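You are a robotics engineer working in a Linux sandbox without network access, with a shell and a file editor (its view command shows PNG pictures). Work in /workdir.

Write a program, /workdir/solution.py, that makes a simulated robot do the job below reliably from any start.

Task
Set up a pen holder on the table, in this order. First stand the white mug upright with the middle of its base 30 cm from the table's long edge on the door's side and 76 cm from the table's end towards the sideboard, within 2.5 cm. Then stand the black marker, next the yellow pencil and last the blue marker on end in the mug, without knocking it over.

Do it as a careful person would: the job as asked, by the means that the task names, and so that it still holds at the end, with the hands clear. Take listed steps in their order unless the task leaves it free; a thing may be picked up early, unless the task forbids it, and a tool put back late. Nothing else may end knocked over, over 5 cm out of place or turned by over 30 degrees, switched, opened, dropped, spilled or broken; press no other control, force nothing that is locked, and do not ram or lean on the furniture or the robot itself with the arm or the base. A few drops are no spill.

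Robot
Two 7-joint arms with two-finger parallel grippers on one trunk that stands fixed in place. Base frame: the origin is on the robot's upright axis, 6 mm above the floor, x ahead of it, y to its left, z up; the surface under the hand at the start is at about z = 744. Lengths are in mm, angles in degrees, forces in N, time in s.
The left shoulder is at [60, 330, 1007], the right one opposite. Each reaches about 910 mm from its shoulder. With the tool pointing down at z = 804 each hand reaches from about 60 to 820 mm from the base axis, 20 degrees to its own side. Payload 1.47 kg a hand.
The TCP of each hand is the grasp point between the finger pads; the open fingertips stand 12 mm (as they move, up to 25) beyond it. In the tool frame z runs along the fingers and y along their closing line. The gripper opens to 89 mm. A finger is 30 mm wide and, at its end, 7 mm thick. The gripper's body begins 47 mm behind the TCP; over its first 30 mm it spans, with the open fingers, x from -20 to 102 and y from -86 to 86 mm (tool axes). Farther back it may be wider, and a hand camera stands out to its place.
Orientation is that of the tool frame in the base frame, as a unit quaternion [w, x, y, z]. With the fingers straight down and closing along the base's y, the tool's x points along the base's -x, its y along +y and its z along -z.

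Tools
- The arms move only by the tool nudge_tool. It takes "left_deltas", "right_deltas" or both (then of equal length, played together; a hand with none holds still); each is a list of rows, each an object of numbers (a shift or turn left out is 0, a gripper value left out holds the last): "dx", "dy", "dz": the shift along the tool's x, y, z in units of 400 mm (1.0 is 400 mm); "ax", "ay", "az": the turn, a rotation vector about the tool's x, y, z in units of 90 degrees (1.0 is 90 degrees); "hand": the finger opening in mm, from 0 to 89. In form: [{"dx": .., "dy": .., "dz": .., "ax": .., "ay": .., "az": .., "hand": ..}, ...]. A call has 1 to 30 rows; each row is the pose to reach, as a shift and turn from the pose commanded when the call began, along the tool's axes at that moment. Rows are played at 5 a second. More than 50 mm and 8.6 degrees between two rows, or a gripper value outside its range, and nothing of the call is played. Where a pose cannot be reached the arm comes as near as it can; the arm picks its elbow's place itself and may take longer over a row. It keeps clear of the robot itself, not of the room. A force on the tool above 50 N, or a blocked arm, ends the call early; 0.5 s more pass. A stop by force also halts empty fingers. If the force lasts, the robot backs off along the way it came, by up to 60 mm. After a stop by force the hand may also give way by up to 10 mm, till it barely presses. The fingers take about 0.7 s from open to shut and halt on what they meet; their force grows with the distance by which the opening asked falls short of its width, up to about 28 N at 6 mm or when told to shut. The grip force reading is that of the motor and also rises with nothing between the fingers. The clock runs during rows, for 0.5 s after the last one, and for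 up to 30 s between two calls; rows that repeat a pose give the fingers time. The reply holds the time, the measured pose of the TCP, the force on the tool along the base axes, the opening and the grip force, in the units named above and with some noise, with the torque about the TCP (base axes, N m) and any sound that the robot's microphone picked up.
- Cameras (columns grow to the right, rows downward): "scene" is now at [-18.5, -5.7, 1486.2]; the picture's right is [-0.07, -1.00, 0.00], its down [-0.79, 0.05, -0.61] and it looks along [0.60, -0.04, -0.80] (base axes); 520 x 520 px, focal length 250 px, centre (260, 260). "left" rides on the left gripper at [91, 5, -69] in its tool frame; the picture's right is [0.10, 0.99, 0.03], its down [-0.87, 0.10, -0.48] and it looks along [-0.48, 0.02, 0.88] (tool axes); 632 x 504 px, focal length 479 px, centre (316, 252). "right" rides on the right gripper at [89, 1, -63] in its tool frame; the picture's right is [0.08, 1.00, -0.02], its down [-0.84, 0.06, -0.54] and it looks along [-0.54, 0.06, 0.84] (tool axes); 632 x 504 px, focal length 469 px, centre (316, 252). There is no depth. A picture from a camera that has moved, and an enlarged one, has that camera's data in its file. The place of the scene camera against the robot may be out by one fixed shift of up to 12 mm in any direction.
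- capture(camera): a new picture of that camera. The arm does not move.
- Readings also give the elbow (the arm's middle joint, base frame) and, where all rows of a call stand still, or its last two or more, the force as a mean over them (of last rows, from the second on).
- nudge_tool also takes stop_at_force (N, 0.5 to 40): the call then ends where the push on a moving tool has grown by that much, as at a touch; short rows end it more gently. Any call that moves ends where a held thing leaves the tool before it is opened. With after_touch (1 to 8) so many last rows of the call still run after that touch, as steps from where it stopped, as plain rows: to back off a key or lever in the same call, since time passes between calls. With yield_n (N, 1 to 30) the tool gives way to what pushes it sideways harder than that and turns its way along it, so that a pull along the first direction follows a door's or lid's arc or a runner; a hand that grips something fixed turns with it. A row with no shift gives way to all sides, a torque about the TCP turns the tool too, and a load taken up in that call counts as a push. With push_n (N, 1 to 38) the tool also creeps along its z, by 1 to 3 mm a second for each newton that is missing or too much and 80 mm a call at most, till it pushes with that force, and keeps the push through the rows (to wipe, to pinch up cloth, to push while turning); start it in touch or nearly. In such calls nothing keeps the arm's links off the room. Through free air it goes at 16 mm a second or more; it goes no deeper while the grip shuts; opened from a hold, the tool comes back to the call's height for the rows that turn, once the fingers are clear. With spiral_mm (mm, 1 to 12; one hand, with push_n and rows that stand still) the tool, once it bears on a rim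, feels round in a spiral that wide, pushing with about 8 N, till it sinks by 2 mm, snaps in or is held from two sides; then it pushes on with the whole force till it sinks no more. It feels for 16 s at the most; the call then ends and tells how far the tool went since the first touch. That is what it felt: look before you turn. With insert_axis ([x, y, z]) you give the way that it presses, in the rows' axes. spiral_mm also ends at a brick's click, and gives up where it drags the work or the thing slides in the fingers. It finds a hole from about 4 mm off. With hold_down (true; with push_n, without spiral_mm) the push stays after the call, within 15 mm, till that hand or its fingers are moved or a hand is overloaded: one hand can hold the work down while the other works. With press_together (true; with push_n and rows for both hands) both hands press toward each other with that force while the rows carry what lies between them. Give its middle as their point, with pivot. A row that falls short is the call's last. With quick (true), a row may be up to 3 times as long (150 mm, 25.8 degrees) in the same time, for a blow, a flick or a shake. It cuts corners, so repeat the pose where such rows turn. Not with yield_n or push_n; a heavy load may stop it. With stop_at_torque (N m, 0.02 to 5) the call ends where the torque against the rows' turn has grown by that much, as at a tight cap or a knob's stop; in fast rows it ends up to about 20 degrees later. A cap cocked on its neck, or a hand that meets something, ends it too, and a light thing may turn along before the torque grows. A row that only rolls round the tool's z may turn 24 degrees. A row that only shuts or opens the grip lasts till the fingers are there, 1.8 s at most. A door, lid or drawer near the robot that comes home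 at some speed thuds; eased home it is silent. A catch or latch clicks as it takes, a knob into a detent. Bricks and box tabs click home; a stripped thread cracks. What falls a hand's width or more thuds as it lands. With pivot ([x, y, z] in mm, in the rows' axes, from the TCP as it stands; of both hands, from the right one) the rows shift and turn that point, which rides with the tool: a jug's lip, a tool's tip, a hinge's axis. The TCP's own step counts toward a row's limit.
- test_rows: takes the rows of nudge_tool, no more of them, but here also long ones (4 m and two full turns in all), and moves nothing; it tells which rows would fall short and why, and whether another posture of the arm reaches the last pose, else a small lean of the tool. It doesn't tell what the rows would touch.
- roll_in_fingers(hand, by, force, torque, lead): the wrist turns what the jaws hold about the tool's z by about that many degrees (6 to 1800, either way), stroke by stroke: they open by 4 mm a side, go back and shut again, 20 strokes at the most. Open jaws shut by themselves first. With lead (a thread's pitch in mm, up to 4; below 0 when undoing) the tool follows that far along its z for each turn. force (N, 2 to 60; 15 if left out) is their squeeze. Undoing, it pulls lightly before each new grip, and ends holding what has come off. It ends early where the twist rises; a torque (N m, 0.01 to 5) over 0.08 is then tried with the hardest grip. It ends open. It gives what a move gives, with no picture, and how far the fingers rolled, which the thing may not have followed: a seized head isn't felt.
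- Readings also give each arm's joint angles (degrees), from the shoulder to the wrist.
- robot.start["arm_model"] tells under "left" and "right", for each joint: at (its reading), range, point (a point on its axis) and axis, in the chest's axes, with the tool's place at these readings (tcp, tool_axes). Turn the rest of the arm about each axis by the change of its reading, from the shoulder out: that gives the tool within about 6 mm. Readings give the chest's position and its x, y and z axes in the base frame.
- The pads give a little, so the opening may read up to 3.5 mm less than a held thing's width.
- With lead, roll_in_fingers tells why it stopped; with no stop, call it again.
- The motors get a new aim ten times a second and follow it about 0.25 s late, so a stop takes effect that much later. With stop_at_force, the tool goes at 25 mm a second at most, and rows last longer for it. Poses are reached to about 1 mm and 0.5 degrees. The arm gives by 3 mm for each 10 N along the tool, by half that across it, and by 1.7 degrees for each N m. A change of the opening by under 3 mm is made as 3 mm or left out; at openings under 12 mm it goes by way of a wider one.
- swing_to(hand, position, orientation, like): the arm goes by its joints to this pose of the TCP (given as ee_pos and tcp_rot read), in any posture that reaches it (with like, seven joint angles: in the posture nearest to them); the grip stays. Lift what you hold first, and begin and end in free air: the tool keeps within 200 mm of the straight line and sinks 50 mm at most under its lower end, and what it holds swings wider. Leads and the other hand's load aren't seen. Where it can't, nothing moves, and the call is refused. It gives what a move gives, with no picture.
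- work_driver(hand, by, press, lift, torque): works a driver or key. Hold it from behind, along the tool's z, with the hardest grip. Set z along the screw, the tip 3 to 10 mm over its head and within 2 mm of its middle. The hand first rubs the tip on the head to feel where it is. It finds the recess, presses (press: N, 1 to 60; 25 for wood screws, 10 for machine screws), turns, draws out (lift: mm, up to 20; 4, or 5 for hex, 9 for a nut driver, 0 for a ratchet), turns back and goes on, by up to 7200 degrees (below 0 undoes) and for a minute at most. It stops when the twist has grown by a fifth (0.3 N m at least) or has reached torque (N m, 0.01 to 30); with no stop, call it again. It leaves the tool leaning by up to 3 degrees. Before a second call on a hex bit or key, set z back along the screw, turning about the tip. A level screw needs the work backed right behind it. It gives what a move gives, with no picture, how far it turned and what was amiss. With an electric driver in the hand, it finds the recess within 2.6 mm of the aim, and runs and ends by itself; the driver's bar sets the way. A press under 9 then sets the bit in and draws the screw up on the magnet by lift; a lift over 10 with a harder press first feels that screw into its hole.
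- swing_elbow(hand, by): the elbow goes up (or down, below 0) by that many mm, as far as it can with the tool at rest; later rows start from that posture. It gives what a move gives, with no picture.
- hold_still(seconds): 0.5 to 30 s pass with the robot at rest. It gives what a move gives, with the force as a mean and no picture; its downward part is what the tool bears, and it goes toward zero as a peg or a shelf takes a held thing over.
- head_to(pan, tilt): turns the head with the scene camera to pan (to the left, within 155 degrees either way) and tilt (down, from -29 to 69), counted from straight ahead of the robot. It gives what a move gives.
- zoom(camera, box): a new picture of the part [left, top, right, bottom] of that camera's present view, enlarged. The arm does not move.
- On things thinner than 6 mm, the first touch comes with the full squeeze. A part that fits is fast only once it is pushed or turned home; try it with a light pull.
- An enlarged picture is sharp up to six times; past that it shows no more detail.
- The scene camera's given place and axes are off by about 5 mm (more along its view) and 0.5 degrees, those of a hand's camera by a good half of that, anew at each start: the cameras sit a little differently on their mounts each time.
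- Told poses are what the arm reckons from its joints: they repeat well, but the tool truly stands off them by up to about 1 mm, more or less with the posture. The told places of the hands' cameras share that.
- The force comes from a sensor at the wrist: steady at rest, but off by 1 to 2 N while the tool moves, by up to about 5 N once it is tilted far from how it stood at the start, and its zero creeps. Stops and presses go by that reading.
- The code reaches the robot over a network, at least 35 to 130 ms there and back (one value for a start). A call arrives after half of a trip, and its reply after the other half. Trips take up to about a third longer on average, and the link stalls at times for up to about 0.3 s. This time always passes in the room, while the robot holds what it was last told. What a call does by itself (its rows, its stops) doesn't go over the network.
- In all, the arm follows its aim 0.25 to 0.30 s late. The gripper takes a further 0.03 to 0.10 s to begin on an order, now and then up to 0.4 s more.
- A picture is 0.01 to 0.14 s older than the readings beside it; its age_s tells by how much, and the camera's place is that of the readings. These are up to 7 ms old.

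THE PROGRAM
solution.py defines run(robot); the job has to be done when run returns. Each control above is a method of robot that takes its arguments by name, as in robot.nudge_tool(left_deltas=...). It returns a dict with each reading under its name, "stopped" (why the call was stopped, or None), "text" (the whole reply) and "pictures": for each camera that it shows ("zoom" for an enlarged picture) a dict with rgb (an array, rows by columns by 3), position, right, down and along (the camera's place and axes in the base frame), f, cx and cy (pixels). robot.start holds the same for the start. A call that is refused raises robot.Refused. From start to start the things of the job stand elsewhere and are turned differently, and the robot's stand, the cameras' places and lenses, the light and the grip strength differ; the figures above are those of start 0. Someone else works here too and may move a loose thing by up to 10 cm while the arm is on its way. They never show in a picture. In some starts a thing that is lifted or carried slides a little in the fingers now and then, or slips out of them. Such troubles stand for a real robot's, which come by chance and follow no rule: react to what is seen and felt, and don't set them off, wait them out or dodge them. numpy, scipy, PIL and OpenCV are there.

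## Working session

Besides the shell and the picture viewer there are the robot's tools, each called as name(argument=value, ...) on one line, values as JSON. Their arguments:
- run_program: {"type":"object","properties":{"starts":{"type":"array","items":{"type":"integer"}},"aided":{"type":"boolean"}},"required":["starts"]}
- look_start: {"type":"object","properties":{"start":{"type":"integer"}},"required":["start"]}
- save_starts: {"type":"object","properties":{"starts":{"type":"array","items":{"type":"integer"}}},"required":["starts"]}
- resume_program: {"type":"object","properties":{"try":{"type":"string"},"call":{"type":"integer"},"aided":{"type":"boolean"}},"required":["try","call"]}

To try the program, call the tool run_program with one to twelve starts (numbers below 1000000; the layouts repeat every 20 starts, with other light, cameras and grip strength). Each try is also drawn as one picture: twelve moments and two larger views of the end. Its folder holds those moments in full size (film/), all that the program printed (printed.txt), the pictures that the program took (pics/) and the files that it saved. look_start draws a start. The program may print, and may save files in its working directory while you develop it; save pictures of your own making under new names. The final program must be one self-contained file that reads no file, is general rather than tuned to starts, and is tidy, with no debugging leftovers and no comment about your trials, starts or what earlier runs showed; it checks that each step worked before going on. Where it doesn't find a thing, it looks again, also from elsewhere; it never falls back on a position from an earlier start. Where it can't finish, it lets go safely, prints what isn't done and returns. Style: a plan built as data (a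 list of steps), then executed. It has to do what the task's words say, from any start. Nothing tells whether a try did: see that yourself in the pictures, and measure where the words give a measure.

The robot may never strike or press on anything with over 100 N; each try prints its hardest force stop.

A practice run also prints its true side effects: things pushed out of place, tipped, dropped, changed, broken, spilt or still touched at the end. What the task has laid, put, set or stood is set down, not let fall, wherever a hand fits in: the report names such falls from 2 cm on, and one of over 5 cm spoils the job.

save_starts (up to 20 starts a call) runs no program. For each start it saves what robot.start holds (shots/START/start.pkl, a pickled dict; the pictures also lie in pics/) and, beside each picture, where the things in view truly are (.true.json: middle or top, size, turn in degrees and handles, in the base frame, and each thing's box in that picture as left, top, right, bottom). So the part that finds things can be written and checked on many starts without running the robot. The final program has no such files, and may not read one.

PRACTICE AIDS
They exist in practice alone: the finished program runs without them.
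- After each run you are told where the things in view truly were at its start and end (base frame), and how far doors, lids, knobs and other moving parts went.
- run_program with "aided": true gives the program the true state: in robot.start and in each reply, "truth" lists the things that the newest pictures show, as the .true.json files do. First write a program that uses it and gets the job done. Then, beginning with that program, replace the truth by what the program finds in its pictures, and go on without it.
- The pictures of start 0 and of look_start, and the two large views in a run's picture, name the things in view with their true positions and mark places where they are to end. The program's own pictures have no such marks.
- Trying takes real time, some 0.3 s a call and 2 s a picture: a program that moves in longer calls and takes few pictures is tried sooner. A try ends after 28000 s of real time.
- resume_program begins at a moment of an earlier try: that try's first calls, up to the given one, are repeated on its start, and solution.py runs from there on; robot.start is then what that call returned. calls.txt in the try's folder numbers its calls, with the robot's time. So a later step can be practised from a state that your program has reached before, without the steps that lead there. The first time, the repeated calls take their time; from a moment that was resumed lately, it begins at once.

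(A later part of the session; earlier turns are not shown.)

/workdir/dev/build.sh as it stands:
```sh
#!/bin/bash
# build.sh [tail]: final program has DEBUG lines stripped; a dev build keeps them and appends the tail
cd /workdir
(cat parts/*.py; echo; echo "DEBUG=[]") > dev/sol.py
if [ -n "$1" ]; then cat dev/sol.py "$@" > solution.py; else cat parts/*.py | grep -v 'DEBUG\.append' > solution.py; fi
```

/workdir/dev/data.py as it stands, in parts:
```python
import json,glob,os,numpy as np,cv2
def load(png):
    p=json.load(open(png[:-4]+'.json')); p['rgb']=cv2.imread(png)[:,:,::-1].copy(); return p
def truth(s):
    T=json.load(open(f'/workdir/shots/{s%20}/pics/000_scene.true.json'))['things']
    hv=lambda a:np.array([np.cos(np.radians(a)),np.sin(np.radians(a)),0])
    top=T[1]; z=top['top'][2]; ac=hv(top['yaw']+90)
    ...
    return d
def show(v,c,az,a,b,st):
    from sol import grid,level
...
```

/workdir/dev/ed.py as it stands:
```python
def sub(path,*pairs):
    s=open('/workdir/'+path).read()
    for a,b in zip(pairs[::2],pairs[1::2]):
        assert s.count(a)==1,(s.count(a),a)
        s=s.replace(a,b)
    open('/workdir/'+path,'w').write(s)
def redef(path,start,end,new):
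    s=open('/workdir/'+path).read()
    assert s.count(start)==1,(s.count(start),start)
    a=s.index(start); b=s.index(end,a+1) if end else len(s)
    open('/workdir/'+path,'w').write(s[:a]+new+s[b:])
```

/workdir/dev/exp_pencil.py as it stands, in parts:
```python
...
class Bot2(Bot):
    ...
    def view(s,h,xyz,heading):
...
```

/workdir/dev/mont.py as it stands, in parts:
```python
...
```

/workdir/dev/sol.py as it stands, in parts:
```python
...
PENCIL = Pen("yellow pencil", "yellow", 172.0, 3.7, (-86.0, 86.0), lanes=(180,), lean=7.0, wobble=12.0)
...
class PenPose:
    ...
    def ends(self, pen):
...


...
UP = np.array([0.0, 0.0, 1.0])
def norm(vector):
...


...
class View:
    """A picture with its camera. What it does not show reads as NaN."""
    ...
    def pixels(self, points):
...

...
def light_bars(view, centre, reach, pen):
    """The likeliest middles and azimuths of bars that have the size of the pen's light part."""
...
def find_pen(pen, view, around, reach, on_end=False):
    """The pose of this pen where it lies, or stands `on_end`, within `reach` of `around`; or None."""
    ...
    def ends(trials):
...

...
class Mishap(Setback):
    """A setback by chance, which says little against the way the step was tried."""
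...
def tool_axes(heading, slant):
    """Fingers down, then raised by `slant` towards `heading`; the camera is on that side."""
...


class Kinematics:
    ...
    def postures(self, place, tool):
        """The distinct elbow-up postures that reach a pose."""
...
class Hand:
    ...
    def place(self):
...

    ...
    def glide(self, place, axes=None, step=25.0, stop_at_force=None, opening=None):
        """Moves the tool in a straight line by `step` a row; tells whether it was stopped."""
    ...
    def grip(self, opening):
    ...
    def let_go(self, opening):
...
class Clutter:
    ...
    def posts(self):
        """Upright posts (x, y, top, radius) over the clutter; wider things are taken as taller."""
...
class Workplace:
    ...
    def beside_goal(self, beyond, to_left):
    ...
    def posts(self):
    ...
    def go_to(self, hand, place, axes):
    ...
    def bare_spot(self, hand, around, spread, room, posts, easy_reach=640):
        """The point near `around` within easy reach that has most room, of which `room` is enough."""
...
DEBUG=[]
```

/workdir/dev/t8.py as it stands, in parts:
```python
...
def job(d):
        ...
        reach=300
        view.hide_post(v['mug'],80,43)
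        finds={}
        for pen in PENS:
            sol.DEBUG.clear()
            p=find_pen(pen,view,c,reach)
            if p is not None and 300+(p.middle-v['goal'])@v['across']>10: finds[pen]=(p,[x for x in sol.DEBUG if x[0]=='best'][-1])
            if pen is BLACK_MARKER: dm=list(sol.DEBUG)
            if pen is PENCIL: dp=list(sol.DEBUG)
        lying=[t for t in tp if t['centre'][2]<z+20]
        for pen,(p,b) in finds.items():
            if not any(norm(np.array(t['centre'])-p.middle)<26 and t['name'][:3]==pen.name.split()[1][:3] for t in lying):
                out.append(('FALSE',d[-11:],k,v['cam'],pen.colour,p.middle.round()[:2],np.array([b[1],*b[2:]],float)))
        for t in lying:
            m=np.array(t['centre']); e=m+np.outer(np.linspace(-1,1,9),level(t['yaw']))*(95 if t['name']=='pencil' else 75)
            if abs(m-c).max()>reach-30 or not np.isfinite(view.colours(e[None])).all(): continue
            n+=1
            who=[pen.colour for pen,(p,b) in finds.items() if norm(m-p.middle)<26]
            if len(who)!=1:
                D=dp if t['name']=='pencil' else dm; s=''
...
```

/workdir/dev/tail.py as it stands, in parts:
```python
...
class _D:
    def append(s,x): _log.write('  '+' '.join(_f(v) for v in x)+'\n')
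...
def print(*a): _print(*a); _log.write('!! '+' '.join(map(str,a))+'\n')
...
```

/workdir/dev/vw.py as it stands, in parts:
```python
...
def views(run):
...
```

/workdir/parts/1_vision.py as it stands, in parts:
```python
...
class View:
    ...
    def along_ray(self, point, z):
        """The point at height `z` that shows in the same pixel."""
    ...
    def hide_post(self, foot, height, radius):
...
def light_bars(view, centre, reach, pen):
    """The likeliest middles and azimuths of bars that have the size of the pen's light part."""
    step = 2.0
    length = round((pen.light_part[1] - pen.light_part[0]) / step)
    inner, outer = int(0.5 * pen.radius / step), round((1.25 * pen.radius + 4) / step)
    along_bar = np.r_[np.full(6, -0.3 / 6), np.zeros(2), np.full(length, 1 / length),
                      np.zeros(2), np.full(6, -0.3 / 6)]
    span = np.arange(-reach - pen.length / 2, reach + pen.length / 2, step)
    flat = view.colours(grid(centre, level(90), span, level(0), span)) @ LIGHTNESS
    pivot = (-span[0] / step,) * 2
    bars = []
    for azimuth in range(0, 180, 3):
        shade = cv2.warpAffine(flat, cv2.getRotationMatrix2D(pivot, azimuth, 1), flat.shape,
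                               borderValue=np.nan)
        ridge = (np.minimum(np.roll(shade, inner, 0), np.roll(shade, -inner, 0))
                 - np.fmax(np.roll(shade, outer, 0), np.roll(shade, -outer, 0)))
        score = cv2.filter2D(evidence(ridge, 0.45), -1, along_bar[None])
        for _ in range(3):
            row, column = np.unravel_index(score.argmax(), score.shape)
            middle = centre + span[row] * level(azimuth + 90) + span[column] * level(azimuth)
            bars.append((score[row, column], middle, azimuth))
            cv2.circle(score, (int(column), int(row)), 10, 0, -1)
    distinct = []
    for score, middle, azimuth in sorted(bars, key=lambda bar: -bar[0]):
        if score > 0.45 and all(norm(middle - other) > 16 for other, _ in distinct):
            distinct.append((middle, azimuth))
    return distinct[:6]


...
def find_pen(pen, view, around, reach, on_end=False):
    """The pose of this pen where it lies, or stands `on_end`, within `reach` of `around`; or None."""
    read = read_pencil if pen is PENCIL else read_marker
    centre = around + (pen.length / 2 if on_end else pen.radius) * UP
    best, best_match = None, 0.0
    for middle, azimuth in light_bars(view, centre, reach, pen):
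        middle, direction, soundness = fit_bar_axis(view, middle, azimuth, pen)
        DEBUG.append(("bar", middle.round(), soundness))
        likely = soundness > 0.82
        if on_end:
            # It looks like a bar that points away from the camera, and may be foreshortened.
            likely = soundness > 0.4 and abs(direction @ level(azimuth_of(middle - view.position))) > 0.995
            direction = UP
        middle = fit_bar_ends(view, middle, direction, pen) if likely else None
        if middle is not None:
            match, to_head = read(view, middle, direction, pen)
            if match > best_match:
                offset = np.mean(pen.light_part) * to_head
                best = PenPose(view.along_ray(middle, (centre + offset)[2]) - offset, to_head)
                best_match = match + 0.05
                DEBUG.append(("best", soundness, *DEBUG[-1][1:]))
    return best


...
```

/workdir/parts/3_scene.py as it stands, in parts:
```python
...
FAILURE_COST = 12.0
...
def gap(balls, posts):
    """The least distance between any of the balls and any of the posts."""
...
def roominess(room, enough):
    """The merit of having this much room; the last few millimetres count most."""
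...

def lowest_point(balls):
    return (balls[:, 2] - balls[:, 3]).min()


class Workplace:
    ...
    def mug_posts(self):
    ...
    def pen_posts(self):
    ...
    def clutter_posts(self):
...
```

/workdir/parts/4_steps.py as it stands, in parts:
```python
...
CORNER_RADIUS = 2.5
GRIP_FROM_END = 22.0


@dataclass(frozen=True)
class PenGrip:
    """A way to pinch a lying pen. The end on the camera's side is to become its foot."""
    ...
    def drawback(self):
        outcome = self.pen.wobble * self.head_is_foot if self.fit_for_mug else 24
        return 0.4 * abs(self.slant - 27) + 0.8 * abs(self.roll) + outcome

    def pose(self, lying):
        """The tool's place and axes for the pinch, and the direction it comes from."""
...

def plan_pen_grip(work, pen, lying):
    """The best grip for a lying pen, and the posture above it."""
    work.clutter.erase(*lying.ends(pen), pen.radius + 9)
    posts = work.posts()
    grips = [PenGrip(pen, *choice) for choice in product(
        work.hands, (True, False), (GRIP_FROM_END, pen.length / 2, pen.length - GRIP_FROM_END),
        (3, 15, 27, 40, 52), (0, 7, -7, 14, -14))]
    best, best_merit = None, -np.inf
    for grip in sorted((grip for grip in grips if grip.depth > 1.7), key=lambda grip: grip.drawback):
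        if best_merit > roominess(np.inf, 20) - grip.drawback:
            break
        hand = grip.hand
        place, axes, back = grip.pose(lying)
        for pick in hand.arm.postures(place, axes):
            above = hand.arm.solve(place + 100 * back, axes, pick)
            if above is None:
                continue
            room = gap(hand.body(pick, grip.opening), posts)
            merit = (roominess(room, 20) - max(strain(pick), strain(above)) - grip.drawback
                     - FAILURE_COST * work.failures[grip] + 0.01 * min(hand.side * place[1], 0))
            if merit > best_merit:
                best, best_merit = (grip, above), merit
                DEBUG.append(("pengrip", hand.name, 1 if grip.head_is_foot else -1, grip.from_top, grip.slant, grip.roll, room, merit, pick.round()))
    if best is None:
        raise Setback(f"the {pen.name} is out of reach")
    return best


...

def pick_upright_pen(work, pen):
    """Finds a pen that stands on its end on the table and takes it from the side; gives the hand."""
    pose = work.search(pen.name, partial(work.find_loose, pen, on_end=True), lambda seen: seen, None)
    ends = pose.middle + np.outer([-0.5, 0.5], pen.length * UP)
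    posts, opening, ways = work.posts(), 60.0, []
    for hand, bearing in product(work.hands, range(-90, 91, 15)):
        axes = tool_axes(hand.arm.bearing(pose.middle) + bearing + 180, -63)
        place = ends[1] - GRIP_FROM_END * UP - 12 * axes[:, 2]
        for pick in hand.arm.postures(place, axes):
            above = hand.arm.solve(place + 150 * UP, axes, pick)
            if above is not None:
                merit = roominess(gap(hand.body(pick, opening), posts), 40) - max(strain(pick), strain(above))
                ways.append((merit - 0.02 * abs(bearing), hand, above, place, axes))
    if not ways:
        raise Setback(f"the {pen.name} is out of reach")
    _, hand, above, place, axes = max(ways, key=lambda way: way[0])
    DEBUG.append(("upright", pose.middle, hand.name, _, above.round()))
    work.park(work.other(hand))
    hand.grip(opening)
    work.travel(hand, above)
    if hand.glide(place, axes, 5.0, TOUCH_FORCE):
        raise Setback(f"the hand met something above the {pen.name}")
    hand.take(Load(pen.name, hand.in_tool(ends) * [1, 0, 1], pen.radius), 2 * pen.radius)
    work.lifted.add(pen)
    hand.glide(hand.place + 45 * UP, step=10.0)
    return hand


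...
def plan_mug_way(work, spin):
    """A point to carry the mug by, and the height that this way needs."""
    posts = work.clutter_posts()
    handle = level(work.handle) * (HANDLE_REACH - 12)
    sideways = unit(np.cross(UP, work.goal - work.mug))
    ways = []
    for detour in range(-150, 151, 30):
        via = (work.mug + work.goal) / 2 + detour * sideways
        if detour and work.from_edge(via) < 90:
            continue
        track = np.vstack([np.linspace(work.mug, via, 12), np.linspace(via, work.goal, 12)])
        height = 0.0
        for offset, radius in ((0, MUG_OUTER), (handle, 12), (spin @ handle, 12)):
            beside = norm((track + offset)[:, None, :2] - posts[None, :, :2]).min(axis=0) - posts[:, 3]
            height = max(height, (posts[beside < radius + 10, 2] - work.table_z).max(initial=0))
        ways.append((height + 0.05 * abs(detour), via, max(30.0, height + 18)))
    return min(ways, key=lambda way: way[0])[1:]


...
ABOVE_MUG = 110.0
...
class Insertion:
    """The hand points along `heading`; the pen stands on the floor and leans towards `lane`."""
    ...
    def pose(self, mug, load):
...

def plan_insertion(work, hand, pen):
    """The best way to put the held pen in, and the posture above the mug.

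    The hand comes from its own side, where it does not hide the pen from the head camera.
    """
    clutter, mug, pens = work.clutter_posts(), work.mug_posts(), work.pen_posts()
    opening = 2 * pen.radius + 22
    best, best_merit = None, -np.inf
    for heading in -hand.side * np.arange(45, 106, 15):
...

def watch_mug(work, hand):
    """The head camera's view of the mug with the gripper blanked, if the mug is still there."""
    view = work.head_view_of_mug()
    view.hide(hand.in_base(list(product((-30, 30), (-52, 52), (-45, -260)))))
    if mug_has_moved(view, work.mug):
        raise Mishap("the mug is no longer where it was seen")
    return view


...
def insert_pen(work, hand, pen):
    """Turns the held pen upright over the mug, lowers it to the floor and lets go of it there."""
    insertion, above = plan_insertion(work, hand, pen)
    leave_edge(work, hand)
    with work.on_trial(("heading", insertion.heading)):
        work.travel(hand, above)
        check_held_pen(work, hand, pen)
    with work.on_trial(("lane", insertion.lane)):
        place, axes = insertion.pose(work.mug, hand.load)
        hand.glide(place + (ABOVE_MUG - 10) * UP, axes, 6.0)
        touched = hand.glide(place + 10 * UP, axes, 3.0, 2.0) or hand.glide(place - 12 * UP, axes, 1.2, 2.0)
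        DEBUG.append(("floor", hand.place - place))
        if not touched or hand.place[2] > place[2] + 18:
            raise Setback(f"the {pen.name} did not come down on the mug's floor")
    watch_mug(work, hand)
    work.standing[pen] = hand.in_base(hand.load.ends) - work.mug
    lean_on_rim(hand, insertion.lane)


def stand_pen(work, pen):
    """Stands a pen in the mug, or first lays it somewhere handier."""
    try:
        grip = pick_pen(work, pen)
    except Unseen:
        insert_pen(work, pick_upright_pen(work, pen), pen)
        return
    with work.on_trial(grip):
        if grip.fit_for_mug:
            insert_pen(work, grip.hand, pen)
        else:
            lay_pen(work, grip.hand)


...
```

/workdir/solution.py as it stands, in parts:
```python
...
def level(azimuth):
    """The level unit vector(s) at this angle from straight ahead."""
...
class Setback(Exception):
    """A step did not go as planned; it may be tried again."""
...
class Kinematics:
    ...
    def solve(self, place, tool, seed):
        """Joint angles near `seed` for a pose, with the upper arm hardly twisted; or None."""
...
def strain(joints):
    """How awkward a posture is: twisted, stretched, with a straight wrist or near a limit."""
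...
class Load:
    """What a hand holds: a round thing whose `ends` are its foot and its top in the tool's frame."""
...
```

```bash
cd /workdir && python dev/sumr.py 026; grep -c upright runs/026_start67/log.txt; for s in 63 65; do awk '/^  (pengrip|insert)/{k=$1; if(k!=p&&l!="")print l; l=$0;p=k;next} {if(l!="")print l; l="";p=""}' runs/026_start$s/log.txt; done; wc -l runs/025_start67/calls.txt; tail -5 runs/025_start67/calls.txt | cut -c1-200; cat runs/025_start67/printed.txt | uniq -c; cat runs/025_start63/printed.txt runs/025_start65/printed.txt
```

```text
026_start63 mugerr1.7 m137@-3 | m137@-3 p172@-178 | m137@-3 p172@-178 m138@-120  
      90/0/9 a2.0 s73/73 f0.6 | 90/180/7 a2.3 s94/94 f-3.2 | 90/240/9 a2.5 s82/82 f0.8   
026_start65 mugerr1.4 m137@29 | m137@29 p171@-179 | m137@29 p171@-179 m137@-117  
      -90/30/9 a-0.9 s92/92 f1.5 | -90/180/7 a0.3 s92/92 f0.6 | 90/240/9 a1.6 s82/82 f0.5   
026_start67 mugerr1.3 m138@1 | m138@1 p172@-179 | m138@1 p172@180 m138@-115  
      90/0/9 a-1.1 s80/80 f0.8 | -90/180/7 a-0.4 s90/90 f-0.4 | -60/240/9 a-1.1 s52/52 f-1.2  POSTURE 
0
  pengrip right 1 22.00 27 0 20.04 22.42 [ 47.  47.  -0.  85. -36.  34.  73.]
  insert 90 0/9 [41.6 16.  33.7  inf] 115.28 [ 8. 50. -0. 76. 70. 72. 68.]
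  pengrip right -1 22.00 27 0 122.72 27.63 [ 65.  48.  -0.  80. -35.  51. 100.]
  insert 90 180/7 [109.4  56.7  72.1  23.5] 112.28 [ 11.  27.   0. 106.  79.  62.  45.]
  pengrip right 1 22.00 27 0 66.75 22.54 [ 52.  38.  -0.  96. -34.  54. 119.]
  insert 90 240/9 [47.3 18.4 16.8 10.3] 110.81 [ 6. 39.  0. 98. 82. 71. 40.]
  pengrip left -1 22.00 27 0 174.94 29.75 [  38.   21.    0.  126.   52.   32. -111.]
  insert -90 30/9 [117.7  19.4  25.2   inf] 114.48 [18. 66. -0. 52. 76. 68. 76.]
  pengrip left 1 22.00 27 0 97.27 15.67 [  6.  16.  -0. 136. -79.   8.  96.]
  insert -90 180/7 [142.4  56.1  71.5  26.6] 112.29 [24. 41. -0. 86. 83. 53. 54.]
  pengrip right -1 22.00 27 0 49.88 26.10 [ -23.   10.    0.  141.   42.   42. -134.]
  insert 90 240/9 [20.  18.1 22.7 12.6] 113.05 [-6. 46.  0. 88. 73. 79. 43.]
856 runs/025_start67/calls.txt
852 1131.5 s zoom
853 1131.6 s capture
854 1131.7 s zoom
855 1131.8 s zoom
856 1131.8 s zoom
      1 Setback: the mug is no longer where it was seen.
      1 Setback: the blue marker has slipped out of the fingers.
     13 Setback: the blue marker is not to be seen.
      1 Not done: stand the blue marker in the mug
Setback: the blue marker is not to be seen under the hand.
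Setback: the blue marker did not come down on the mug's floor.
The pen holder is set up.
Setback: the black marker is not to be seen under the hand.
The pen holder is set up.
```

```bash
cd /workdir && cat > dev/upr.py <<'E'

_ins=insert_pen; _done=set()
def insert_pen(work,hand,pen):
    if pen in _done or pen is PENCIL: return _ins(work,hand,pen)
    _done.add(pen)
    rng=np.random.default_rng(int(abs(hand.place[1])*10))
    spot=work.bare_spot(hand,work.beside_goal(rng.uniform(-230,-20),hand.side*rng.uniform(0,380)),60,70,work.posts())
    for heading in -hand.side*np.array([60,30,90,0,120,-30]):
        axes=tool_axes(heading+180,hand.load.slant-90); place=spot-axes@hand.load.ends[0]
        if hand.arm.postures(place+100*UP,axes) and hand.arm.postures(place,axes): break
    work.go_to(hand,place+100*UP,axes)
    hand.glide(place+10*UP,axes,4.); hand.glide(place-10*UP,axes,1.2,2.0)
    hand.let_go(hand.opening+4); hand.grip(50); hand.glide(hand.place+120*UP,step=8.)
    print('stood',pen.name,spot.round())
    raise Mishap('forced')
E
dev/build.sh dev/tail.py dev/upr.py
```

```text
(no output)
```

run_program(starts=[60,61,62,67], aided=true)

```text
start 60: the program ran to its end; ended at 583 s after 386 calls; force stops 0; side effects: none; picture: runs/027_start60/film.png
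truly, at the start (base frame, mm): enamel mug middle [486.0, -273.0, 784.0], turned -11.0 degrees; table top top [807.0, -67.0, 744.0], turned -92.0 degrees; marker pen middle [429.0, 256.0, 753.0], turned -33.0 degrees; pencil middle [486.0, -23.0, 748.0], turned 0.0 degrees; marker pen middle [363.0, -284.0, 753.0], turned -100.0 degrees; lighter gas slide middle [646.0, -390.0, 767.0], slid to 0.1 (shut 0.0, open 12.0); lighter trigger middle [628.0, -396.0, 754.0], slid to -0.0 (shut 0.0, open 8.0); long gas lighter middle [628.0, -416.0, 755.0], turned -93.0 degrees; ruler middle [413.0, -566.0, 746.0], turned -72.0 degrees; dial middle [719.0, -227.0, 792.0], turned to 0.0 degrees (shut 0.0, open 355.0); kitchen timer middle [719.0, -227.0, 762.0], turned -69.0 degrees
truly, at the end (base frame, mm): enamel mug middle [659.0, -60.0, 784.0], turned -11.0 degrees; marker pen middle [672.0, -55.0, 816.0], turned 1.0 degrees; pencil middle [609.0, -56.0, 834.0], turned -6.0 degrees; marker pen middle [633.0, -82.0, 816.0], turned -125.0 degrees; ruler middle [413.0, -566.0, 746.0], turned -72.0 degrees; lid middle [625.0, -770.0, 954.0], turned -55.0 degrees; water bottle middle [625.0, -770.0, 851.0], turned -55.0 degrees
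truly, parts that move: lighter gas slide slides from 0 (shut) to 12 (open) mm: 0.1 at the start, 0.1 to 0.1 on the way, 0.1 at the end; lighter trigger slides from 0 (shut) to 8 (open) mm: -0 at the start, -0 to -0 on the way, -0 at the end; dial turns from 0 (shut) to 355 (open) degrees: 0 at the start, 0 to 0 on the way, 0 at the end; red strip turns from 0 (shut) to -41 (open) degrees: -0.2 at the start, -0.2 to -0.2 on the way, -0.2 at the end; red strip turns from 0 (shut) to -41 (open) degrees: -0.2 at the start, -0.2 to -0.2 on the way, -0.2 at the end; red strip turns from 0 (shut) to -41 (open) degrees: -0.2 at the start, -0.2 to -0.2 on the way, -0.2 at the end; red strip turns from 0 (shut) to -41 (open) degrees: -0.2 at the start, -0.2 to -0.2 on the way, -0.2 at the end; kitchen scale tare button slides from 0 (shut) to 2 (open) mm: -0 at the start, -0 to -0 on the way, -0 at the end
stood black marker [ 535. -130.  744.]
Setback: forced.
stood blue marker [ 575. -422.  744.]
Setback: forced.
The pen holder is set up.

start 61: the program ran to its end; ended at 1305 s after 934 calls; force stops 0; side effects: none; picture: runs/027_start61/film.png
truly, at the start (base frame, mm): enamel mug middle [584.0, -281.0, 787.0], turned 8.0 degrees; table top top [857.0, -148.0, 747.0], turned -97.0 degrees; marker pen middle [477.0, 144.0, 756.0], turned 83.0 degrees; pencil middle [621.0, 145.0, 751.0], turned 25.0 degrees; marker pen middle [556.0, -24.0, 756.0], turned 171.0 degrees; long gas lighter middle [614.0, -513.0, 758.0], turned -97.0 degrees; lighter gas slide middle [633.0, -489.0, 770.0], slid to 0.1 (shut 0.0, open 12.0); dial middle [729.0, -281.0, 795.0], turned to 0.0 degrees (shut 0.0, open 355.0); lighter trigger middle [615.0, -493.0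, 757.0], slid to -0.0 (shut 0.0, open 8.0); kitchen timer middle [729.0, -281.0, 764.0], turned -111.0 degrees; ruler middle [465.0, -604.0, 748.0], turned -97.0 degrees
truly, at the end (base frame, mm): enamel mug middle [708.0, -129.0, 787.0], turned -3.0 degrees; table top top [857.0, -148.0, 747.0], turned -97.0 degrees; marker pen middle [716.0, -115.0, 819.0], turned 34.0 degrees; pencil middle [679.0, -108.0, 816.0], turned 116.0 degrees; marker pen middle [680.0, -154.0, 819.0], turned -117.0 degrees; ruler middle [465.0, -604.0, 748.0], turned -97.0 degrees; lid middle [655.0, -828.0, 957.0], turned -87.0 degrees
truly, parts that move: lighter gas slide slides from 0 (shut) to 12 (open) mm: 0.1 at the start, 0.1 to 0.1 on the way, 0.1 at the end; dial turns from 0 (shut) to 355 (open) degrees: 0 at the start, 0 to 0 on the way, 0 at the end; lighter trigger slides from 0 (shut) to 8 (open) mm: -0 at the start, -0 to -0 on the way, -0 at the end; red strip turns from 0 (shut) to -41 (open) degrees: 0 at the start, 0 to 0 on the way, 0 at the end; kitchen scale tare button slides from 0 (shut) to 2 (open) mm: -0 at the start, -0 to -0 on the way, -0 at the end; red strip turns from 0 (shut) to -41 (open) degrees: 0.5 at the start, 0.5 to 0.5 on the way, 0.5 at the end; red strip turns from 0 (shut) to -40 (open) degrees: 0 at the start, 0 to 0 on the way, 0 at the end; red strip turns from 0 (shut) to -40 (open) degrees: 0 at the start, 0 to 0 on the way, 0 at the end
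Setback: the mug is no longer where it was seen.
stood black marker [507. 173. 747.]
Setback: forced.
Setback: the black marker is not to be seen.
Setback: the black marker is not to be seen.
Setback: the black marker is not to be seen.
Setback: the black marker is not to be seen.
Setback: the black marker is not to be seen.
Setback: the black marker is not to be seen.
Setback: the blue marker has slipped out of the fingers.
stood blue marker [ 465. -259.  747.]
Setback: forced.
The pen holder is set up.

start 62: the program ran to its end; ended at 567 s after 387 calls; force stops 0; side effects: none; picture: runs/027_start62/film.png
truly, at the start (base frame, mm): enamel mug middle [632.0, -215.0, 793.0], turned 9.0 degrees; table top top [885.0, 16.0, 754.0], turned -87.0 degrees; marker pen middle [525.0, 35.0, 763.0], turned 118.0 degrees; pencil middle [793.0, 251.0, 757.0], turned -175.0 degrees; marker pen middle [486.0, -173.0, 763.0], turned -36.0 degrees; dial middle [756.0, -183.0, 801.0], turned to 0.0 degrees (shut 0.0, open 355.0); kitchen timer middle [756.0, -183.0, 771.0], turned -55.0 degrees; lighter trigger middle [699.0, -369.0, 763.0], slid to -0.0 (shut 0.0, open 8.0)
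truly, at the end (base frame, mm): enamel mug middle [735.0, 3.0, 793.0], turned 9.0 degrees; table top top [885.0, 16.0, 754.0], turned -87.0 degrees; marker pen middle [746.0, -1.0, 825.0], turned 5.0 degrees; pencil middle [684.0, 1.0, 843.0], turned -177.0 degrees; marker pen middle [722.0, 29.0, 825.0], turned 80.0 degrees; ruler middle [565.0, -541.0, 755.0], turned -90.0 degrees
truly, parts that move: dial turns from 0 (shut) to 355 (open) degrees: 0 at the start, 0 to 0 on the way, 0 at the end; lighter trigger slides from 0 (shut) to 8 (open) mm: -0 at the start, -0 to -0 on the way, -0 at the end; lighter gas slide slides from 0 (shut) to 12 (open) mm: 0.1 at the start, 0.1 to 0.1 on the way, 0.1 at the end; kitchen scale tare button slides from 0 (shut) to 2 (open) mm: -0 at the start, -0 to -0 on the way, -0 at the end; red strip turns from 0 (shut) to -41 (open) degrees: -0.3 at the start, -0.3 to -0.3 on the way, -0.3 at the end; red strip turns from 0 (shut) to -41 (open) degrees: 0.1 at the start, 0.1 to 0.1 on the way, 0.1 at the end; red strip turns from 0 (shut) to -41 (open) degrees: -0.2 at the start, -0.2 to -0.2 on the way, -0.2 at the end; red strip turns from 0 (shut) to -41 (open) degrees: 0.2 at the start, 0.2 to 0.2 on the way, 0.2 at the end
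stood black marker [569. 334. 754.]
Setback: forced.
stood blue marker [ 529. -163.  754.]
Setback: forced.
The pen holder is set up.

start 67: the program ran to its end; ended at 628 s after 409 calls; force stops 0; side effects: none; picture: runs/027_start67/film.png
truly, at the start (base frame, mm): enamel mug middle [448.0, -322.0, 784.0], turned 7.0 degrees; table top top [809.0, -39.0, 744.0], turned -90.0 degrees; marker pen middle [407.0, 240.0, 753.0], turned -12.0 degrees; pencil middle [539.0, 311.0, 747.0], turned -57.0 degrees; marker pen middle [445.0, -75.0, 753.0], turned 19.0 degrees; pliers middle [758.0, 256.0, 751.0], turned 28.0 degrees; sanding block middle [651.0, 409.0, 759.0], turned -50.0 degrees
truly, at the end (base frame, mm): enamel mug middle [660.0, -37.0, 784.0], turned 12.0 degrees; marker pen middle [672.0, -38.0, 816.0], turned -179.0 degrees; pencil middle [611.0, -42.0, 833.0], turned -176.0 degrees; marker pen middle [634.0, -65.0, 815.0], turned 57.0 degrees; ruler middle [475.0, -539.0, 745.0], turned -90.0 degrees; safety goggles middle [622.0, 620.0, 778.0], turned -53.0 degrees; lid middle [690.0, -739.0, 954.0], turned -80.0 degrees
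truly, parts that move: lighter trigger slides from 0 (shut) to 8 (open) mm: -0 at the start, -0 to -0 on the way, -0 at the end; dial turns from 0 (shut) to 355 (open) degrees: 0 at the start, 0 to 0 on the way, 0 at the end; lighter gas slide slides from 0 (shut) to 12 (open) mm: 0.1 at the start, 0.1 to 0.1 on the way, 0.1 at the end; red strip turns from 0 (shut) to -41 (open) degrees: -0.2 at the start, -0.2 to -0.2 on the way, -0.2 at the end; kitchen scale tare button slides from 0 (shut) to 2 (open) mm: -0 at the start, -0 to -0 on the way, -0 at the end; red strip turns from 0 (shut) to -41 (open) degrees: -0.3 at the start, -0.3 to -0.3 on the way, -0.3 at the end; red strip turns from 0 (shut) to -41 (open) degrees: -0.2 at the start, -0.2 to -0.2 on the way, -0.2 at the end; red strip turns from 0 (shut) to -41 (open) degrees: 0.1 at the start, 0.1 to 0.1 on the way, 0.1 at the end
Setback: the mug has slipped out of the fingers.
stood black marker [436.   9. 744.]
Setback: forced.
stood blue marker [584.  69. 744.]
Setback: forced.
The pen holder is set up.
```

```bash
cd /workdir && grep -n -E 'upright|Setback|stood' runs/027_start61/log.txt | cut -c1-150; for s in 60 62 67; do grep -E 'upright|stood|floor|heldfit' runs/027_start$s/log.txt | cut -c1-130; done; cat dev/pv.py; n=$(grep -n 'stood black' runs/027_start61/log.txt | cut -d: -f1); tail -n +$n runs/027_start61/log.txt | grep -E ' zoom ' | head -12 | cut -c1-170
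```

```text
163:!! Setback: the mug is no longer where it was seen.
407:!! stood black marker [507. 173. 747.]
408:!! Setback: forced.
960:!! Setback: the black marker is not to be seen.
1509:!! Setback: the black marker is not to be seen.
2085:!! Setback: the black marker is not to be seen.
2636:!! Setback: the black marker is not to be seen.
3182:!! Setback: the black marker is not to be seen.
3729:!! Setback: the black marker is not to be seen.
4103:  upright [501.4 176.  814.5] right 49.37 [ 55.  14.  -0. 110. -93.  32. -69.]
4511:!! Setback: the blue marker has slipped out of the fingers.
4691:!! stood blue marker [ 465. -259.  747.]
4692:!! Setback: forced.
5124:  upright [ 465.1 -258.5  814.5] left 49.38 [ 61.  22.   0. 100. -89.  31. -73.]
!! stood black marker [ 535. -130.  744.]
  upright [ 539.2 -128.5  811.2] left 49.35 [ 50.  13.  -0. 112. -94.  32. -67.]
  heldfit [[0.7, 1.3, 3.1], [0.8, 1.3, 3.1]] 0.89 0.89
  floor [0.  0.1 2. ]
  heldfit [[-1.4, 5.0, 2.7], [-1.4, 5.1, 2.6]] 0.95 0.95
  floor [-0.5  0.1  2.1]
!! stood blue marker [ 575. -422.  744.]
  upright [ 577.7 -422.1  811.2] right 49.08 [-28.  -5.  -0. 133.  82.  53.  62.]
  heldfit [[2.7, -3.1, -1.0], [2.6, -3.0, -1.0]] 0.73 0.73
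  floor [0.3 0.4 0.1]
!! stood black marker [569. 334. 754.]
  upright [569.2 334.7 821.5] right 49.38 [48. 47. -0. 62. 70. 33. 96.]
  heldfit [[-0.2, -1.0, 4.4], [-0.2, -1.0, 4.5]] 0.84 0.84
  floor [ 0.4 -0.3  1. ]
  heldfit [[2.7, -3.3, -3.3], [-2.4, -10.1, 0.8]] 0.94 0.93
  floor [ 0.5  0.3 -0.1]
!! stood blue marker [ 529. -163.  754.]
  upright [ 528.3 -163.5  821.5] left 49.38 [ 40.  15.   0. 108.  91.  32.  71.]
  heldfit [[0.4, -1.2, 1.8], [0.3, -1.1, 2.0]] 0.69 0.69
  floor [-0.1  0.5  1.2]
!! stood black marker [436.   9. 744.]
  upright [441.3  10.5 812. ] left 49.08 [ 21. -11.   0. 138.  81.  54.  61.]
  heldfit [[0.5, -5.9, -0.2], [0.5, -6.0, -0.2]] 0.74 0.74
  floor [ 0.  -0.3  0.6]
  heldfit [[1.0, -7.1, -3.0], [-0.1, -6.7, -3.5]] 0.90 0.90
  floor [ 0.3  0.2 -0.9]
!! stood blue marker [584.  69. 744.]
  upright [591.3  67.1 812. ] right 49.38 [ 43.  13.  -0. 112. -94.  32. -67.]
  heldfit [[1.5, -5.2, 4.5], [1.5, -5.1, 4.6]] 0.74 0.74
  floor [ 0.2 -0.3  1.4]
import sys,glob,json,cv2,numpy as np
sys.path.insert(0,'/workdir/dev')
from mont import mont
def pic(run,k):
    f=glob.glob(f'/workdir/runs/{run}/pics/{int(k):03d}_*.png')[0]
    p=json.load(open(f[:-4]+'.json')); p['rgb']=cv2.imread(f)[...,::-1].copy(); return p
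if __name__=='__main__':
    ks=sys.argv[4:]
    mont([pic(sys.argv[1],k)['rgb'] for k in ks],'/tmp/v.png',int(sys.argv[2]),float(sys.argv[3]),ks)
136 t217.3 zoom  zoom view42 TRUE ena[709, -128, 787]y-3h80 mar[505, 173, 815]y-95h135 pen[621, 145, 751]y25h8 mar[556, -24, 756]y171h18
138 t217.3 zoom  zoom view44 TRUE ena[709, -128, 787]y-3h80 mar[505, 173, 815]y-95h135 pen[621, 145, 751]y25h8 mar[556, -24, 756]y171h18
139 t217.3 zoom  zoom view45 TRUE ena[709, -128, 787]y-3h80 mar[505, 173, 815]y-95h135 pen[621, 145, 751]y25h8 mar[556, -24, 756]y171h18
140 t217.3 zoom  zoom view46 TRUE ena[709, -128, 787]y-3h80 mar[505, 173, 815]y-95h135 pen[621, 145, 751]y25h8 mar[556, -24, 756]y171h18
142 t217.3 zoom  zoom view48 TRUE ena[709, -128, 787]y-3h80 mar[505, 173, 815]y-95h135 pen[621, 145, 751]y25h8 mar[556, -24, 756]y171h18
143 t217.3 zoom  zoom view49 TRUE ena[709, -128, 787]y-3h80 mar[505, 173, 815]y-95h135 pen[621, 145, 751]y25h8 mar[556, -24, 756]y171h18
144 t217.3 zoom  zoom view50 TRUE ena[709, -128, 787]y-3h80 mar[505, 173, 815]y-95h135 pen[621, 145, 751]y25h8 mar[556, -24, 756]y171h18
180 t270.8 zoom  zoom view62 TRUE ena[709, -128, 787]y-3h80 mar[505, 173, 815]y-95h135 pen[621, 145, 751]y25h8 mar[556, -24, 756]y171h18
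181 t270.8 zoom  zoom view63 TRUE ena[709, -128, 787]y-3h80 mar[505, 173, 815]y-95h135 pen[621, 145, 751]y25h8 mar[556, -24, 756]y171h18
182 t270.8 zoom  zoom view64 TRUE ena[709, -128, 787]y-3h80 mar[505, 173, 815]y-95h135 pen[621, 145, 751]y25h8 mar[556, -24, 756]y171h18
221 t324.2 zoom  zoom view77 TRUE ena[709, -128, 787]y-3h80 mar[505, 173, 815]y-95h135 pen[621, 145, 751]y25h8 mar[556, -24, 756]y171h18
223 t324.2 zoom  zoom view79 TRUE ena[709, -128, 787]y-3h80 mar[505, 173, 815]y-95h135 pen[621, 145, 751]y25h8 mar[556, -24, 756]y171h18
```

```bash
cd /workdir && cat > dev/t30.py <<'E'
import sys,glob,pickle; sys.path.insert(0,'/workdir/dev')
import numpy as np, cv2, sol as S
np.set_printoptions(precision=2,suppress=True)
def load(v):
    p=dict(v['pic']); p['rgb']=cv2.imdecode(p['rgb'],1); return p
V=pickle.load(open('runs/027_start61/views.pkl','rb'))
tiles=[]
for k in range(62,75):
    v=V[k]; p=load(v); view=S.View(p); c=np.array([505,173,815.]); px=view.pixels(c)
    if not (0<px[0]<p['rgb'].shape[1] and 0<px[1]<p['rgb'].shape[0]): continue
    S.DEBUG.clear(); r=S.find_pen(S.BLACK_MARKER,view,np.array([505,173,v['z']]),60,True)
    print(k,v['cam'],r,' | '.join(' '.join(f'{x:.2f}' if isinstance(x,(float,np.floating)) else str(x) for x in d) for d in S.DEBUG)[:260])
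    tiles.append(cv2.getRectSubPix(p['rgb'],(240,240),tuple(px)))
cv2.imwrite('/tmp/v.png',np.hstack(tiles)[...,::-1])
E
python dev/t30.py
```

```text
62 zoom None width 13.50 0.77 | bar [486. 177. 814.] 0.77 | ends 0.60 0.60 76.50 | cap 0.00 0.12 -0.27 1.08 | width 13.75 0.77 | bar [503. 183. 814.] 0.77 | ends 0.60 0.60 79.00 | cap 0.00 0.17 -0.26 1.13 | width 7.50 0.00 | bar [590. 150. 814.] 0.00 | width 13.50 0.57 | b
63 zoom PenPose(middle=array([514.67, 186.64, 814.5 ]), to_head=array([0., 0., 1.])) width 14.50 0.23 | bar [387. 293. 814.] 0.23 | width 19.75 0.30 | bar [380. 277. 814.] 0.30 | width 13.62 0.73 | bar [487. 177. 814.] 0.73 | ends 0.60 0.60 77.00 | cap 0.09 1.04 0.03 0.99 | best 0.73 0.09 1.04 0.03 0.99 | width 13.75 0.67 | bar [506. 184. 814.
66 left None width 18.50 0.33 | bar [391.  74. 814.] 0.33 | width 18.25 0.27 | bar [395. 100. 814.] 0.27 | width 17.75 0.33 | bar [395. 120. 814.] 0.33
67 left PenPose(middle=array([501.11, 168.75, 814.5 ]), to_head=array([0., 0., 1.])) width 23.75 0.00 | bar [393. 111. 814.] 0.00 | width 17.50 0.40 | bar [408. 282. 814.] 0.40 | width 17.50 0.67 | bar [511. 197. 814.] 0.67 | ends 0.41 0.48 71.50 | cap 0.00 0.00 -0.57 0.74 | width 18.00 0.93 | bar [502. 170. 814.] 0.93 | ends 0.59 0.59 79.50 |
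```

View /tmp/v.png

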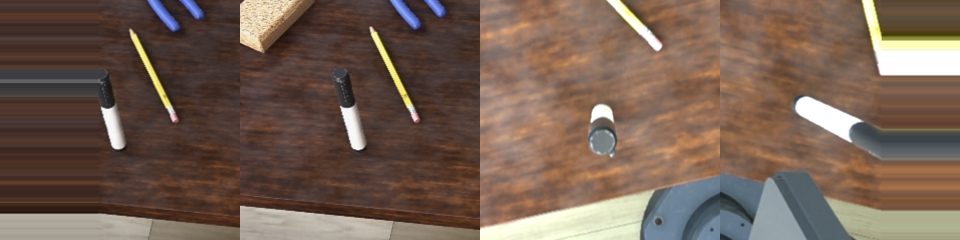

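```bash
cd /workdir && cat > dev/t31.py <<'E'
import sys,glob,pickle,time; sys.path.insert(0,'/workdir/dev')
import numpy as np, cv2, sol as S
np.set_printoptions(precision=2,suppress=True)
def load(v):
    p=dict(v['pic']); p['rgb']=cv2.imdecode(p['rgb'],1); return p
V=pickle.load(open('runs/027_start61/views.pkl','rb'))
v=V[63]; view=S.View(load(v)); mid=v['goal']-70*v['across']+370*np.cross(S.UP,v['across'])
t=time.time(); print(S.light_bars(view,mid+67.5*S.UP,300,S.BLACK_MARKER),time.time()-t)
E
python dev/t31.py
```

```text
[(array([544.66, -19.78, 814.5 ]), 174), (array([724.32, 128.89, 814.5 ]), 42), (array([688.02, 146.16, 814.5 ]), 33), (array([710.99, 118.15, 814.5 ]), 33), (array([500.04, -11.26, 814.5 ]), 165), (array([522.64, -14.05, 814.5 ]), 162)] 0.11462020874023438
```

```bash
cd /workdir && python - <<'E'
import sys; sys.path.insert(0,'dev')
from ed import sub
sub('parts/1_vision.py','''    return distinct[:6]''','''    return distinct''',
'''    """The likeliest middles and azimuths of bars that have the size of the pen's light part."""''','''    """The middles and azimuths of bars that have the size of the pen's light part, likeliest first."""''',
'''    for middle, azimuth in light_bars(view, centre, reach, pen):''','''    for middle, azimuth in light_bars(view, centre, reach, pen)[:40 if on_end else 6]:''')
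E
dev/build.sh dev/tail.py
cat > dev/t32.py <<'E'
# upright finder: hits and false finds over the saved overview and search views
import sys,glob,pickle,time; sys.path.insert(0,'/workdir/dev')
import numpy as np, cv2, sol as S
from multiprocessing import Pool
np.set_printoptions(precision=0,suppress=True)
def load(v):
    p=dict(v['pic']); p['rgb']=cv2.imdecode(p['rgb'],1); return p
def job(run):
    cv2.setNumThreads(1)
    V=pickle.load(open(run+'/views.pkl','rb')); out=[]; n=0; hits=0
    for k,v in enumerate(V[:130]):
        if v['goal'] is None or v['cam']=='scene' or v['mug'] is None: continue
        view=S.View(load(v))
        if view.position[2]<v['z']+400: continue
        h,w=view.image.shape[:2]; ray=np.r_[(np.array([w/2,h/2])-view.centre)/view.focal,1]@view.axes
        mid=view.along_ray(view.position+ray,v['z'])
        if v['cam']=='zoom' and w/view.focal<0.55: continue
        view.hide_post(v['mug'],S.MUG_HEIGHT,S.MUG_OUTER); n+=1
        for pen in S.PENS:
            S.DEBUG.clear(); r=S.find_pen(pen,view,mid,300,True)
            if r is None or (r.middle-v['goal'])@v['across']<-290: continue
            up=[t for t in v['truth'] if t['name']=='marker pen' and 133<t['foot_top_z'][1]-t['foot_top_z'][0]<136.5 and np.linalg.norm(np.array(t['centre'])-r.middle)<25]
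            if up: hits+=1; out.append(f'+{k}{pen.colour[:3]}')
            else: out.append(f"FALSE {k}{v['cam'][0]} {pen.colour} {r.middle[:2]} fromMug {np.linalg.norm((r.middle-v['mug'])[:2]):.0f}")
    return run,n,out
runs=sorted(glob.glob('runs/027*')+glob.glob('runs/026*')+glob.glob('runs/017*'))
with Pool(6) as P:
    for r in P.imap(job,runs): print(r[0][5:],r[1],'; '.join(r[2])[:600])
E
nproc; time python dev/t32.py
```

```text
2
017_start29 21 
017_start30 15 
017_start34 24 
017_start35 18 FALSE 16z black [822. 214.] fromMug 642; FALSE 24z yellow [ 778. -318.] fromMug 286; FALSE 48z yellow [ 778. -318.] fromMug 288; FALSE 49z black [822. 214.] fromMug 312; FALSE 63z black [822. 214.] fromMug 312; FALSE 77z black [822. 214.] fromMug 312
017_start36 18 
017_start37 18 FALSE 63z yellow [824. 748.] fromMug 731
017_start38 18 FALSE 15z yellow [579. 244.] fromMug 428; FALSE 16z yellow [580. 244.] fromMug 428; FALSE 24z yellow [579. 244.] fromMug 221; FALSE 25z yellow [579. 244.] fromMug 221; FALSE 38z yellow [579. 244.] fromMug 221; FALSE 39z yellow [580. 244.] fromMug 221; FALSE 48z yellow [527. 231.] fromMug 242; FALSE 49z yellow [527. 231.] fromMug 242
017_start39 24 FALSE 15z yellow [569. 112.] fromMug 377; FALSE 16z yellow [569. 112.] fromMug 378; FALSE 24z yellow [569. 112.] fromMug 198; FALSE 25z yellow [569. 112.] fromMug 198; FALSE 38z yellow [569. 112.] fromMug 196; FALSE 39z yellow [569. 112.] fromMug 196; FALSE 48z yellow [561. 111.] fromMug 198; FALSE 49z yellow [563. 112.] fromMug 198; FALSE 58z yellow [603. 123.] fromMug 199
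026_start63 15 
026_start65 15 
026_start67 21 
027_start60 52 +34bla; +36bla; +41bla; +43bla; +58bla; +60bla; +95blu; +102blu; +109blu; +119blu
027_start61 79 +45bla; +49bla; +53bla; +63bla; +67bla; +80bla; +84bla; +98bla; +115bla; +119bla
027_start62 50 +37bla; +44bla; +56bla; +61bla; +95blu; +97blu; +102blu; +104blu; +122blu; +124blu
027_start67 53 +44bla; +45bla; +48bla; +49bla; +52bla; +62bla; +63bla; +97blu; +98blu; +104blu; +105blu; +118blu; +119blu; +124blu; +125blu
real	2m35.474s
user	4m50.207s
sys	0m3.800s
```

```bash
cd /workdir && python - <<'E'
import sys; sys.path.insert(0,'dev')
from ed import sub, redef
P='parts/4_steps.py'
sub(P,'''def pick_upright_pen(work, pen):
    """Finds a pen that stands on its end on the table and takes it from the side; gives the hand."""''','''def pick_upright_marker(work, pen):
    """Finds a marker that stands on its end on the table and takes it from the side; gives the hand."""''',
'''        insert_pen(work, pick_upright_pen(work, pen), pen)
''','''        if pen is PENCIL:
            raise
        insert_pen(work, pick_upright_marker(work, pen), pen)
''',
'''bearing + 180, -63)''','''bearing + 180, BEST_SLANT - 90)''',
'''GRIP_FROM_END = 22.0
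''','''GRIP_FROM_END = 22.0
BEST_SLANT = 27
''',
'''0.4 * abs(self.slant - 27)''','''0.4 * abs(self.slant - BEST_SLANT)''',
'''        (3, 15, 27, 40, 52), (0, 7, -7, 14, -14))]
''','''        (3, 15, BEST_SLANT, 40, 52), (0, 7, -7, 14, -14))]
    ease = {hand: ease_at_mug(work, hand, pen, lying) for hand in work.hands}
''',
'''            merit = (roominess(room, 20) - max(strain(pick), strain(above)) - grip.drawback
''','''            merit = (roominess(room, 20) - max(strain(pick), strain(above)) - grip.drawback
                     - min(max(ease.values()) - ease[hand], 12)
''',
'''def plan_pen_grip(work, pen, lying):''','''def ease_at_mug(work, hand, pen, lying):
    """How well this hand could add the pen to those that are in the mug."""
    place, axes, _ = PenGrip(pen, hand, False, GRIP_FROM_END, BEST_SLANT, 0).pose(lying)
    load = Load(pen.name, (lying.ends(pen) - place) @ axes, pen.radius)
    ways = insertions(work, hand, pen, load) if work.standing else ()
    return max((merit for merit, *_ in ways), default=0)


def plan_pen_grip(work, pen, lying):''',
'''    insertion, above = plan_insertion(work, hand, pen)
''','''    insertion, above = choose(insertions(work, hand, pen, hand.load),
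                              f"the {pen.name} cannot be turned upright over the mug")
    DEBUG.append(("insert", insertion.heading, f"{insertion.lane}/{insertion.lean:.0f}", above.round()))
''',
'''    if not ways:
        raise Setback(f"the {pen.name} is out of reach")
    _, hand, above, place, axes = max(ways, key=lambda way: way[0])
    DEBUG.append(("upright", pose.middle, hand.name, _, above.round()))
''','''    hand, above, place, axes = choose(ways, f"the {pen.name} is out of reach")
    DEBUG.append(("upright", pose.middle, hand.name, above.round()))
''',
'''    best, best_merit = None, -np.inf
    for grip in sorted(''','''    DEBUG.append(("ease", *ease.values()))
    best, best_merit = None, -np.inf
    for grip in sorted(''')
redef(P,'def plan_insertion(','def watch_mug(','''def insertions(work, hand, pen, load):
    """The ways to put a held pen in, each with its merit before it and the posture above the mug after.

    The hand comes from its own side, where it does not hide the pen from the head camera.
    """
    clutter, mug, pens = work.clutter_posts(), work.mug_posts(), work.pen_posts()
    opening = 2 * pen.radius + 22
    for heading in -hand.side * np.arange(45, 106, 15):
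        seeds = hand.arm.postures(*Insertion(heading, heading + 180, pen.lean).pose(work.mug, load))
        for seed, lane, lean in product(seeds, range(0, 360, 30), (pen.lean, 3.0)):
            insertion = Insertion(heading, lane, lean)
            place, axes = insertion.pose(work.mug, load)
            down = hand.arm.solve(place, axes, seed)
            above = None if down is None else hand.arm.solve(place + ABOVE_MUG * UP, axes, down)
            if above is None:
                continue
            body = hand.body(down, opening)
            rooms = np.array([gap(body, clutter), gap(body, mug) + 8, lowest_point(body) - work.table_z,
                              gap(hand.body(down, opening, load), pens)])
            merit = (roominess(rooms, 14).sum() + 6 * max(level(pen.lanes) @ level(lane)) + 1.5 * lean
                     - 0.1 * abs(abs(heading) - 88) - max(strain(down), strain(above))
                     - FAILURE_COST * (work.failures["heading", heading] + work.failures["lane", lane]))
            yield merit, insertion, above


''')
sub(P,'''    best, best_merit = None, -np.inf
    for hand, bearing, side, slant in product(''','''    ways = []
    for hand, bearing, side, slant in product(''',
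'''            if merit > best_merit:
                best, best_merit = (grip, above, spin), merit
                DEBUG.append(("muggrip", hand.name, bearing, side, slant, twist, room, merit))
    if best is None:
        raise Setback("the mug is out of reach")
    return best
''','''            ways.append((merit, grip, above, spin))
    return choose(ways, "the mug is out of reach")
''')
sub('parts/3_scene.py','''def lowest_point(balls):''','''def choose(ways, complaint):
    """The best of some ways, each given as its merit followed by its particulars."""
    best = max(ways, key=lambda way: way[0], default=None)
    if best is None:
        raise Setback(complaint)
    return best[1:]


def lowest_point(balls):''')
E
dev/build.sh; python dev/lint.py; awk 'length>110' solution.py; dev/build.sh dev/tail.py; cat dev/lint.py | head -30
```

```text
import ast,collections,re
src=open('/workdir/solution.py').read(); t=ast.parse(src)
words=collections.Counter(re.findall(r'\w+',src))
for n in ast.walk(t):
    if isinstance(n,(ast.FunctionDef,ast.ClassDef)) and words[n.name]<2: print('unused def',n.name)
    if isinstance(n,(ast.Import,ast.ImportFrom)):
        for a in n.names:
            if words[a.asname or a.name]<2: print('unused import',a.name)
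    if isinstance(n,ast.FunctionDef):
        st={x.id for x in ast.walk(n) if isinstance(x,ast.Name) and isinstance(x.ctx,ast.Store)}|{a.arg for a in n.args.args}
        ld={x.id for x in ast.walk(n) if isinstance(x,ast.Name) and isinstance(x.ctx,ast.Load)}
        u=st-ld-{'_','self'}
        if u: print('unused var',n.name,u)
for n in t.body:
    if isinstance(n,ast.Assign):
        for x in n.targets:
            if isinstance(x,ast.Name) and words[x.id]<2: print('unused const',x.id)
for a in set(re.findall(r'self\.(\w+) *=',src)):
    if len(re.findall(r'\.'+a+r'\b',src))<2: print('unused attr',a)
```

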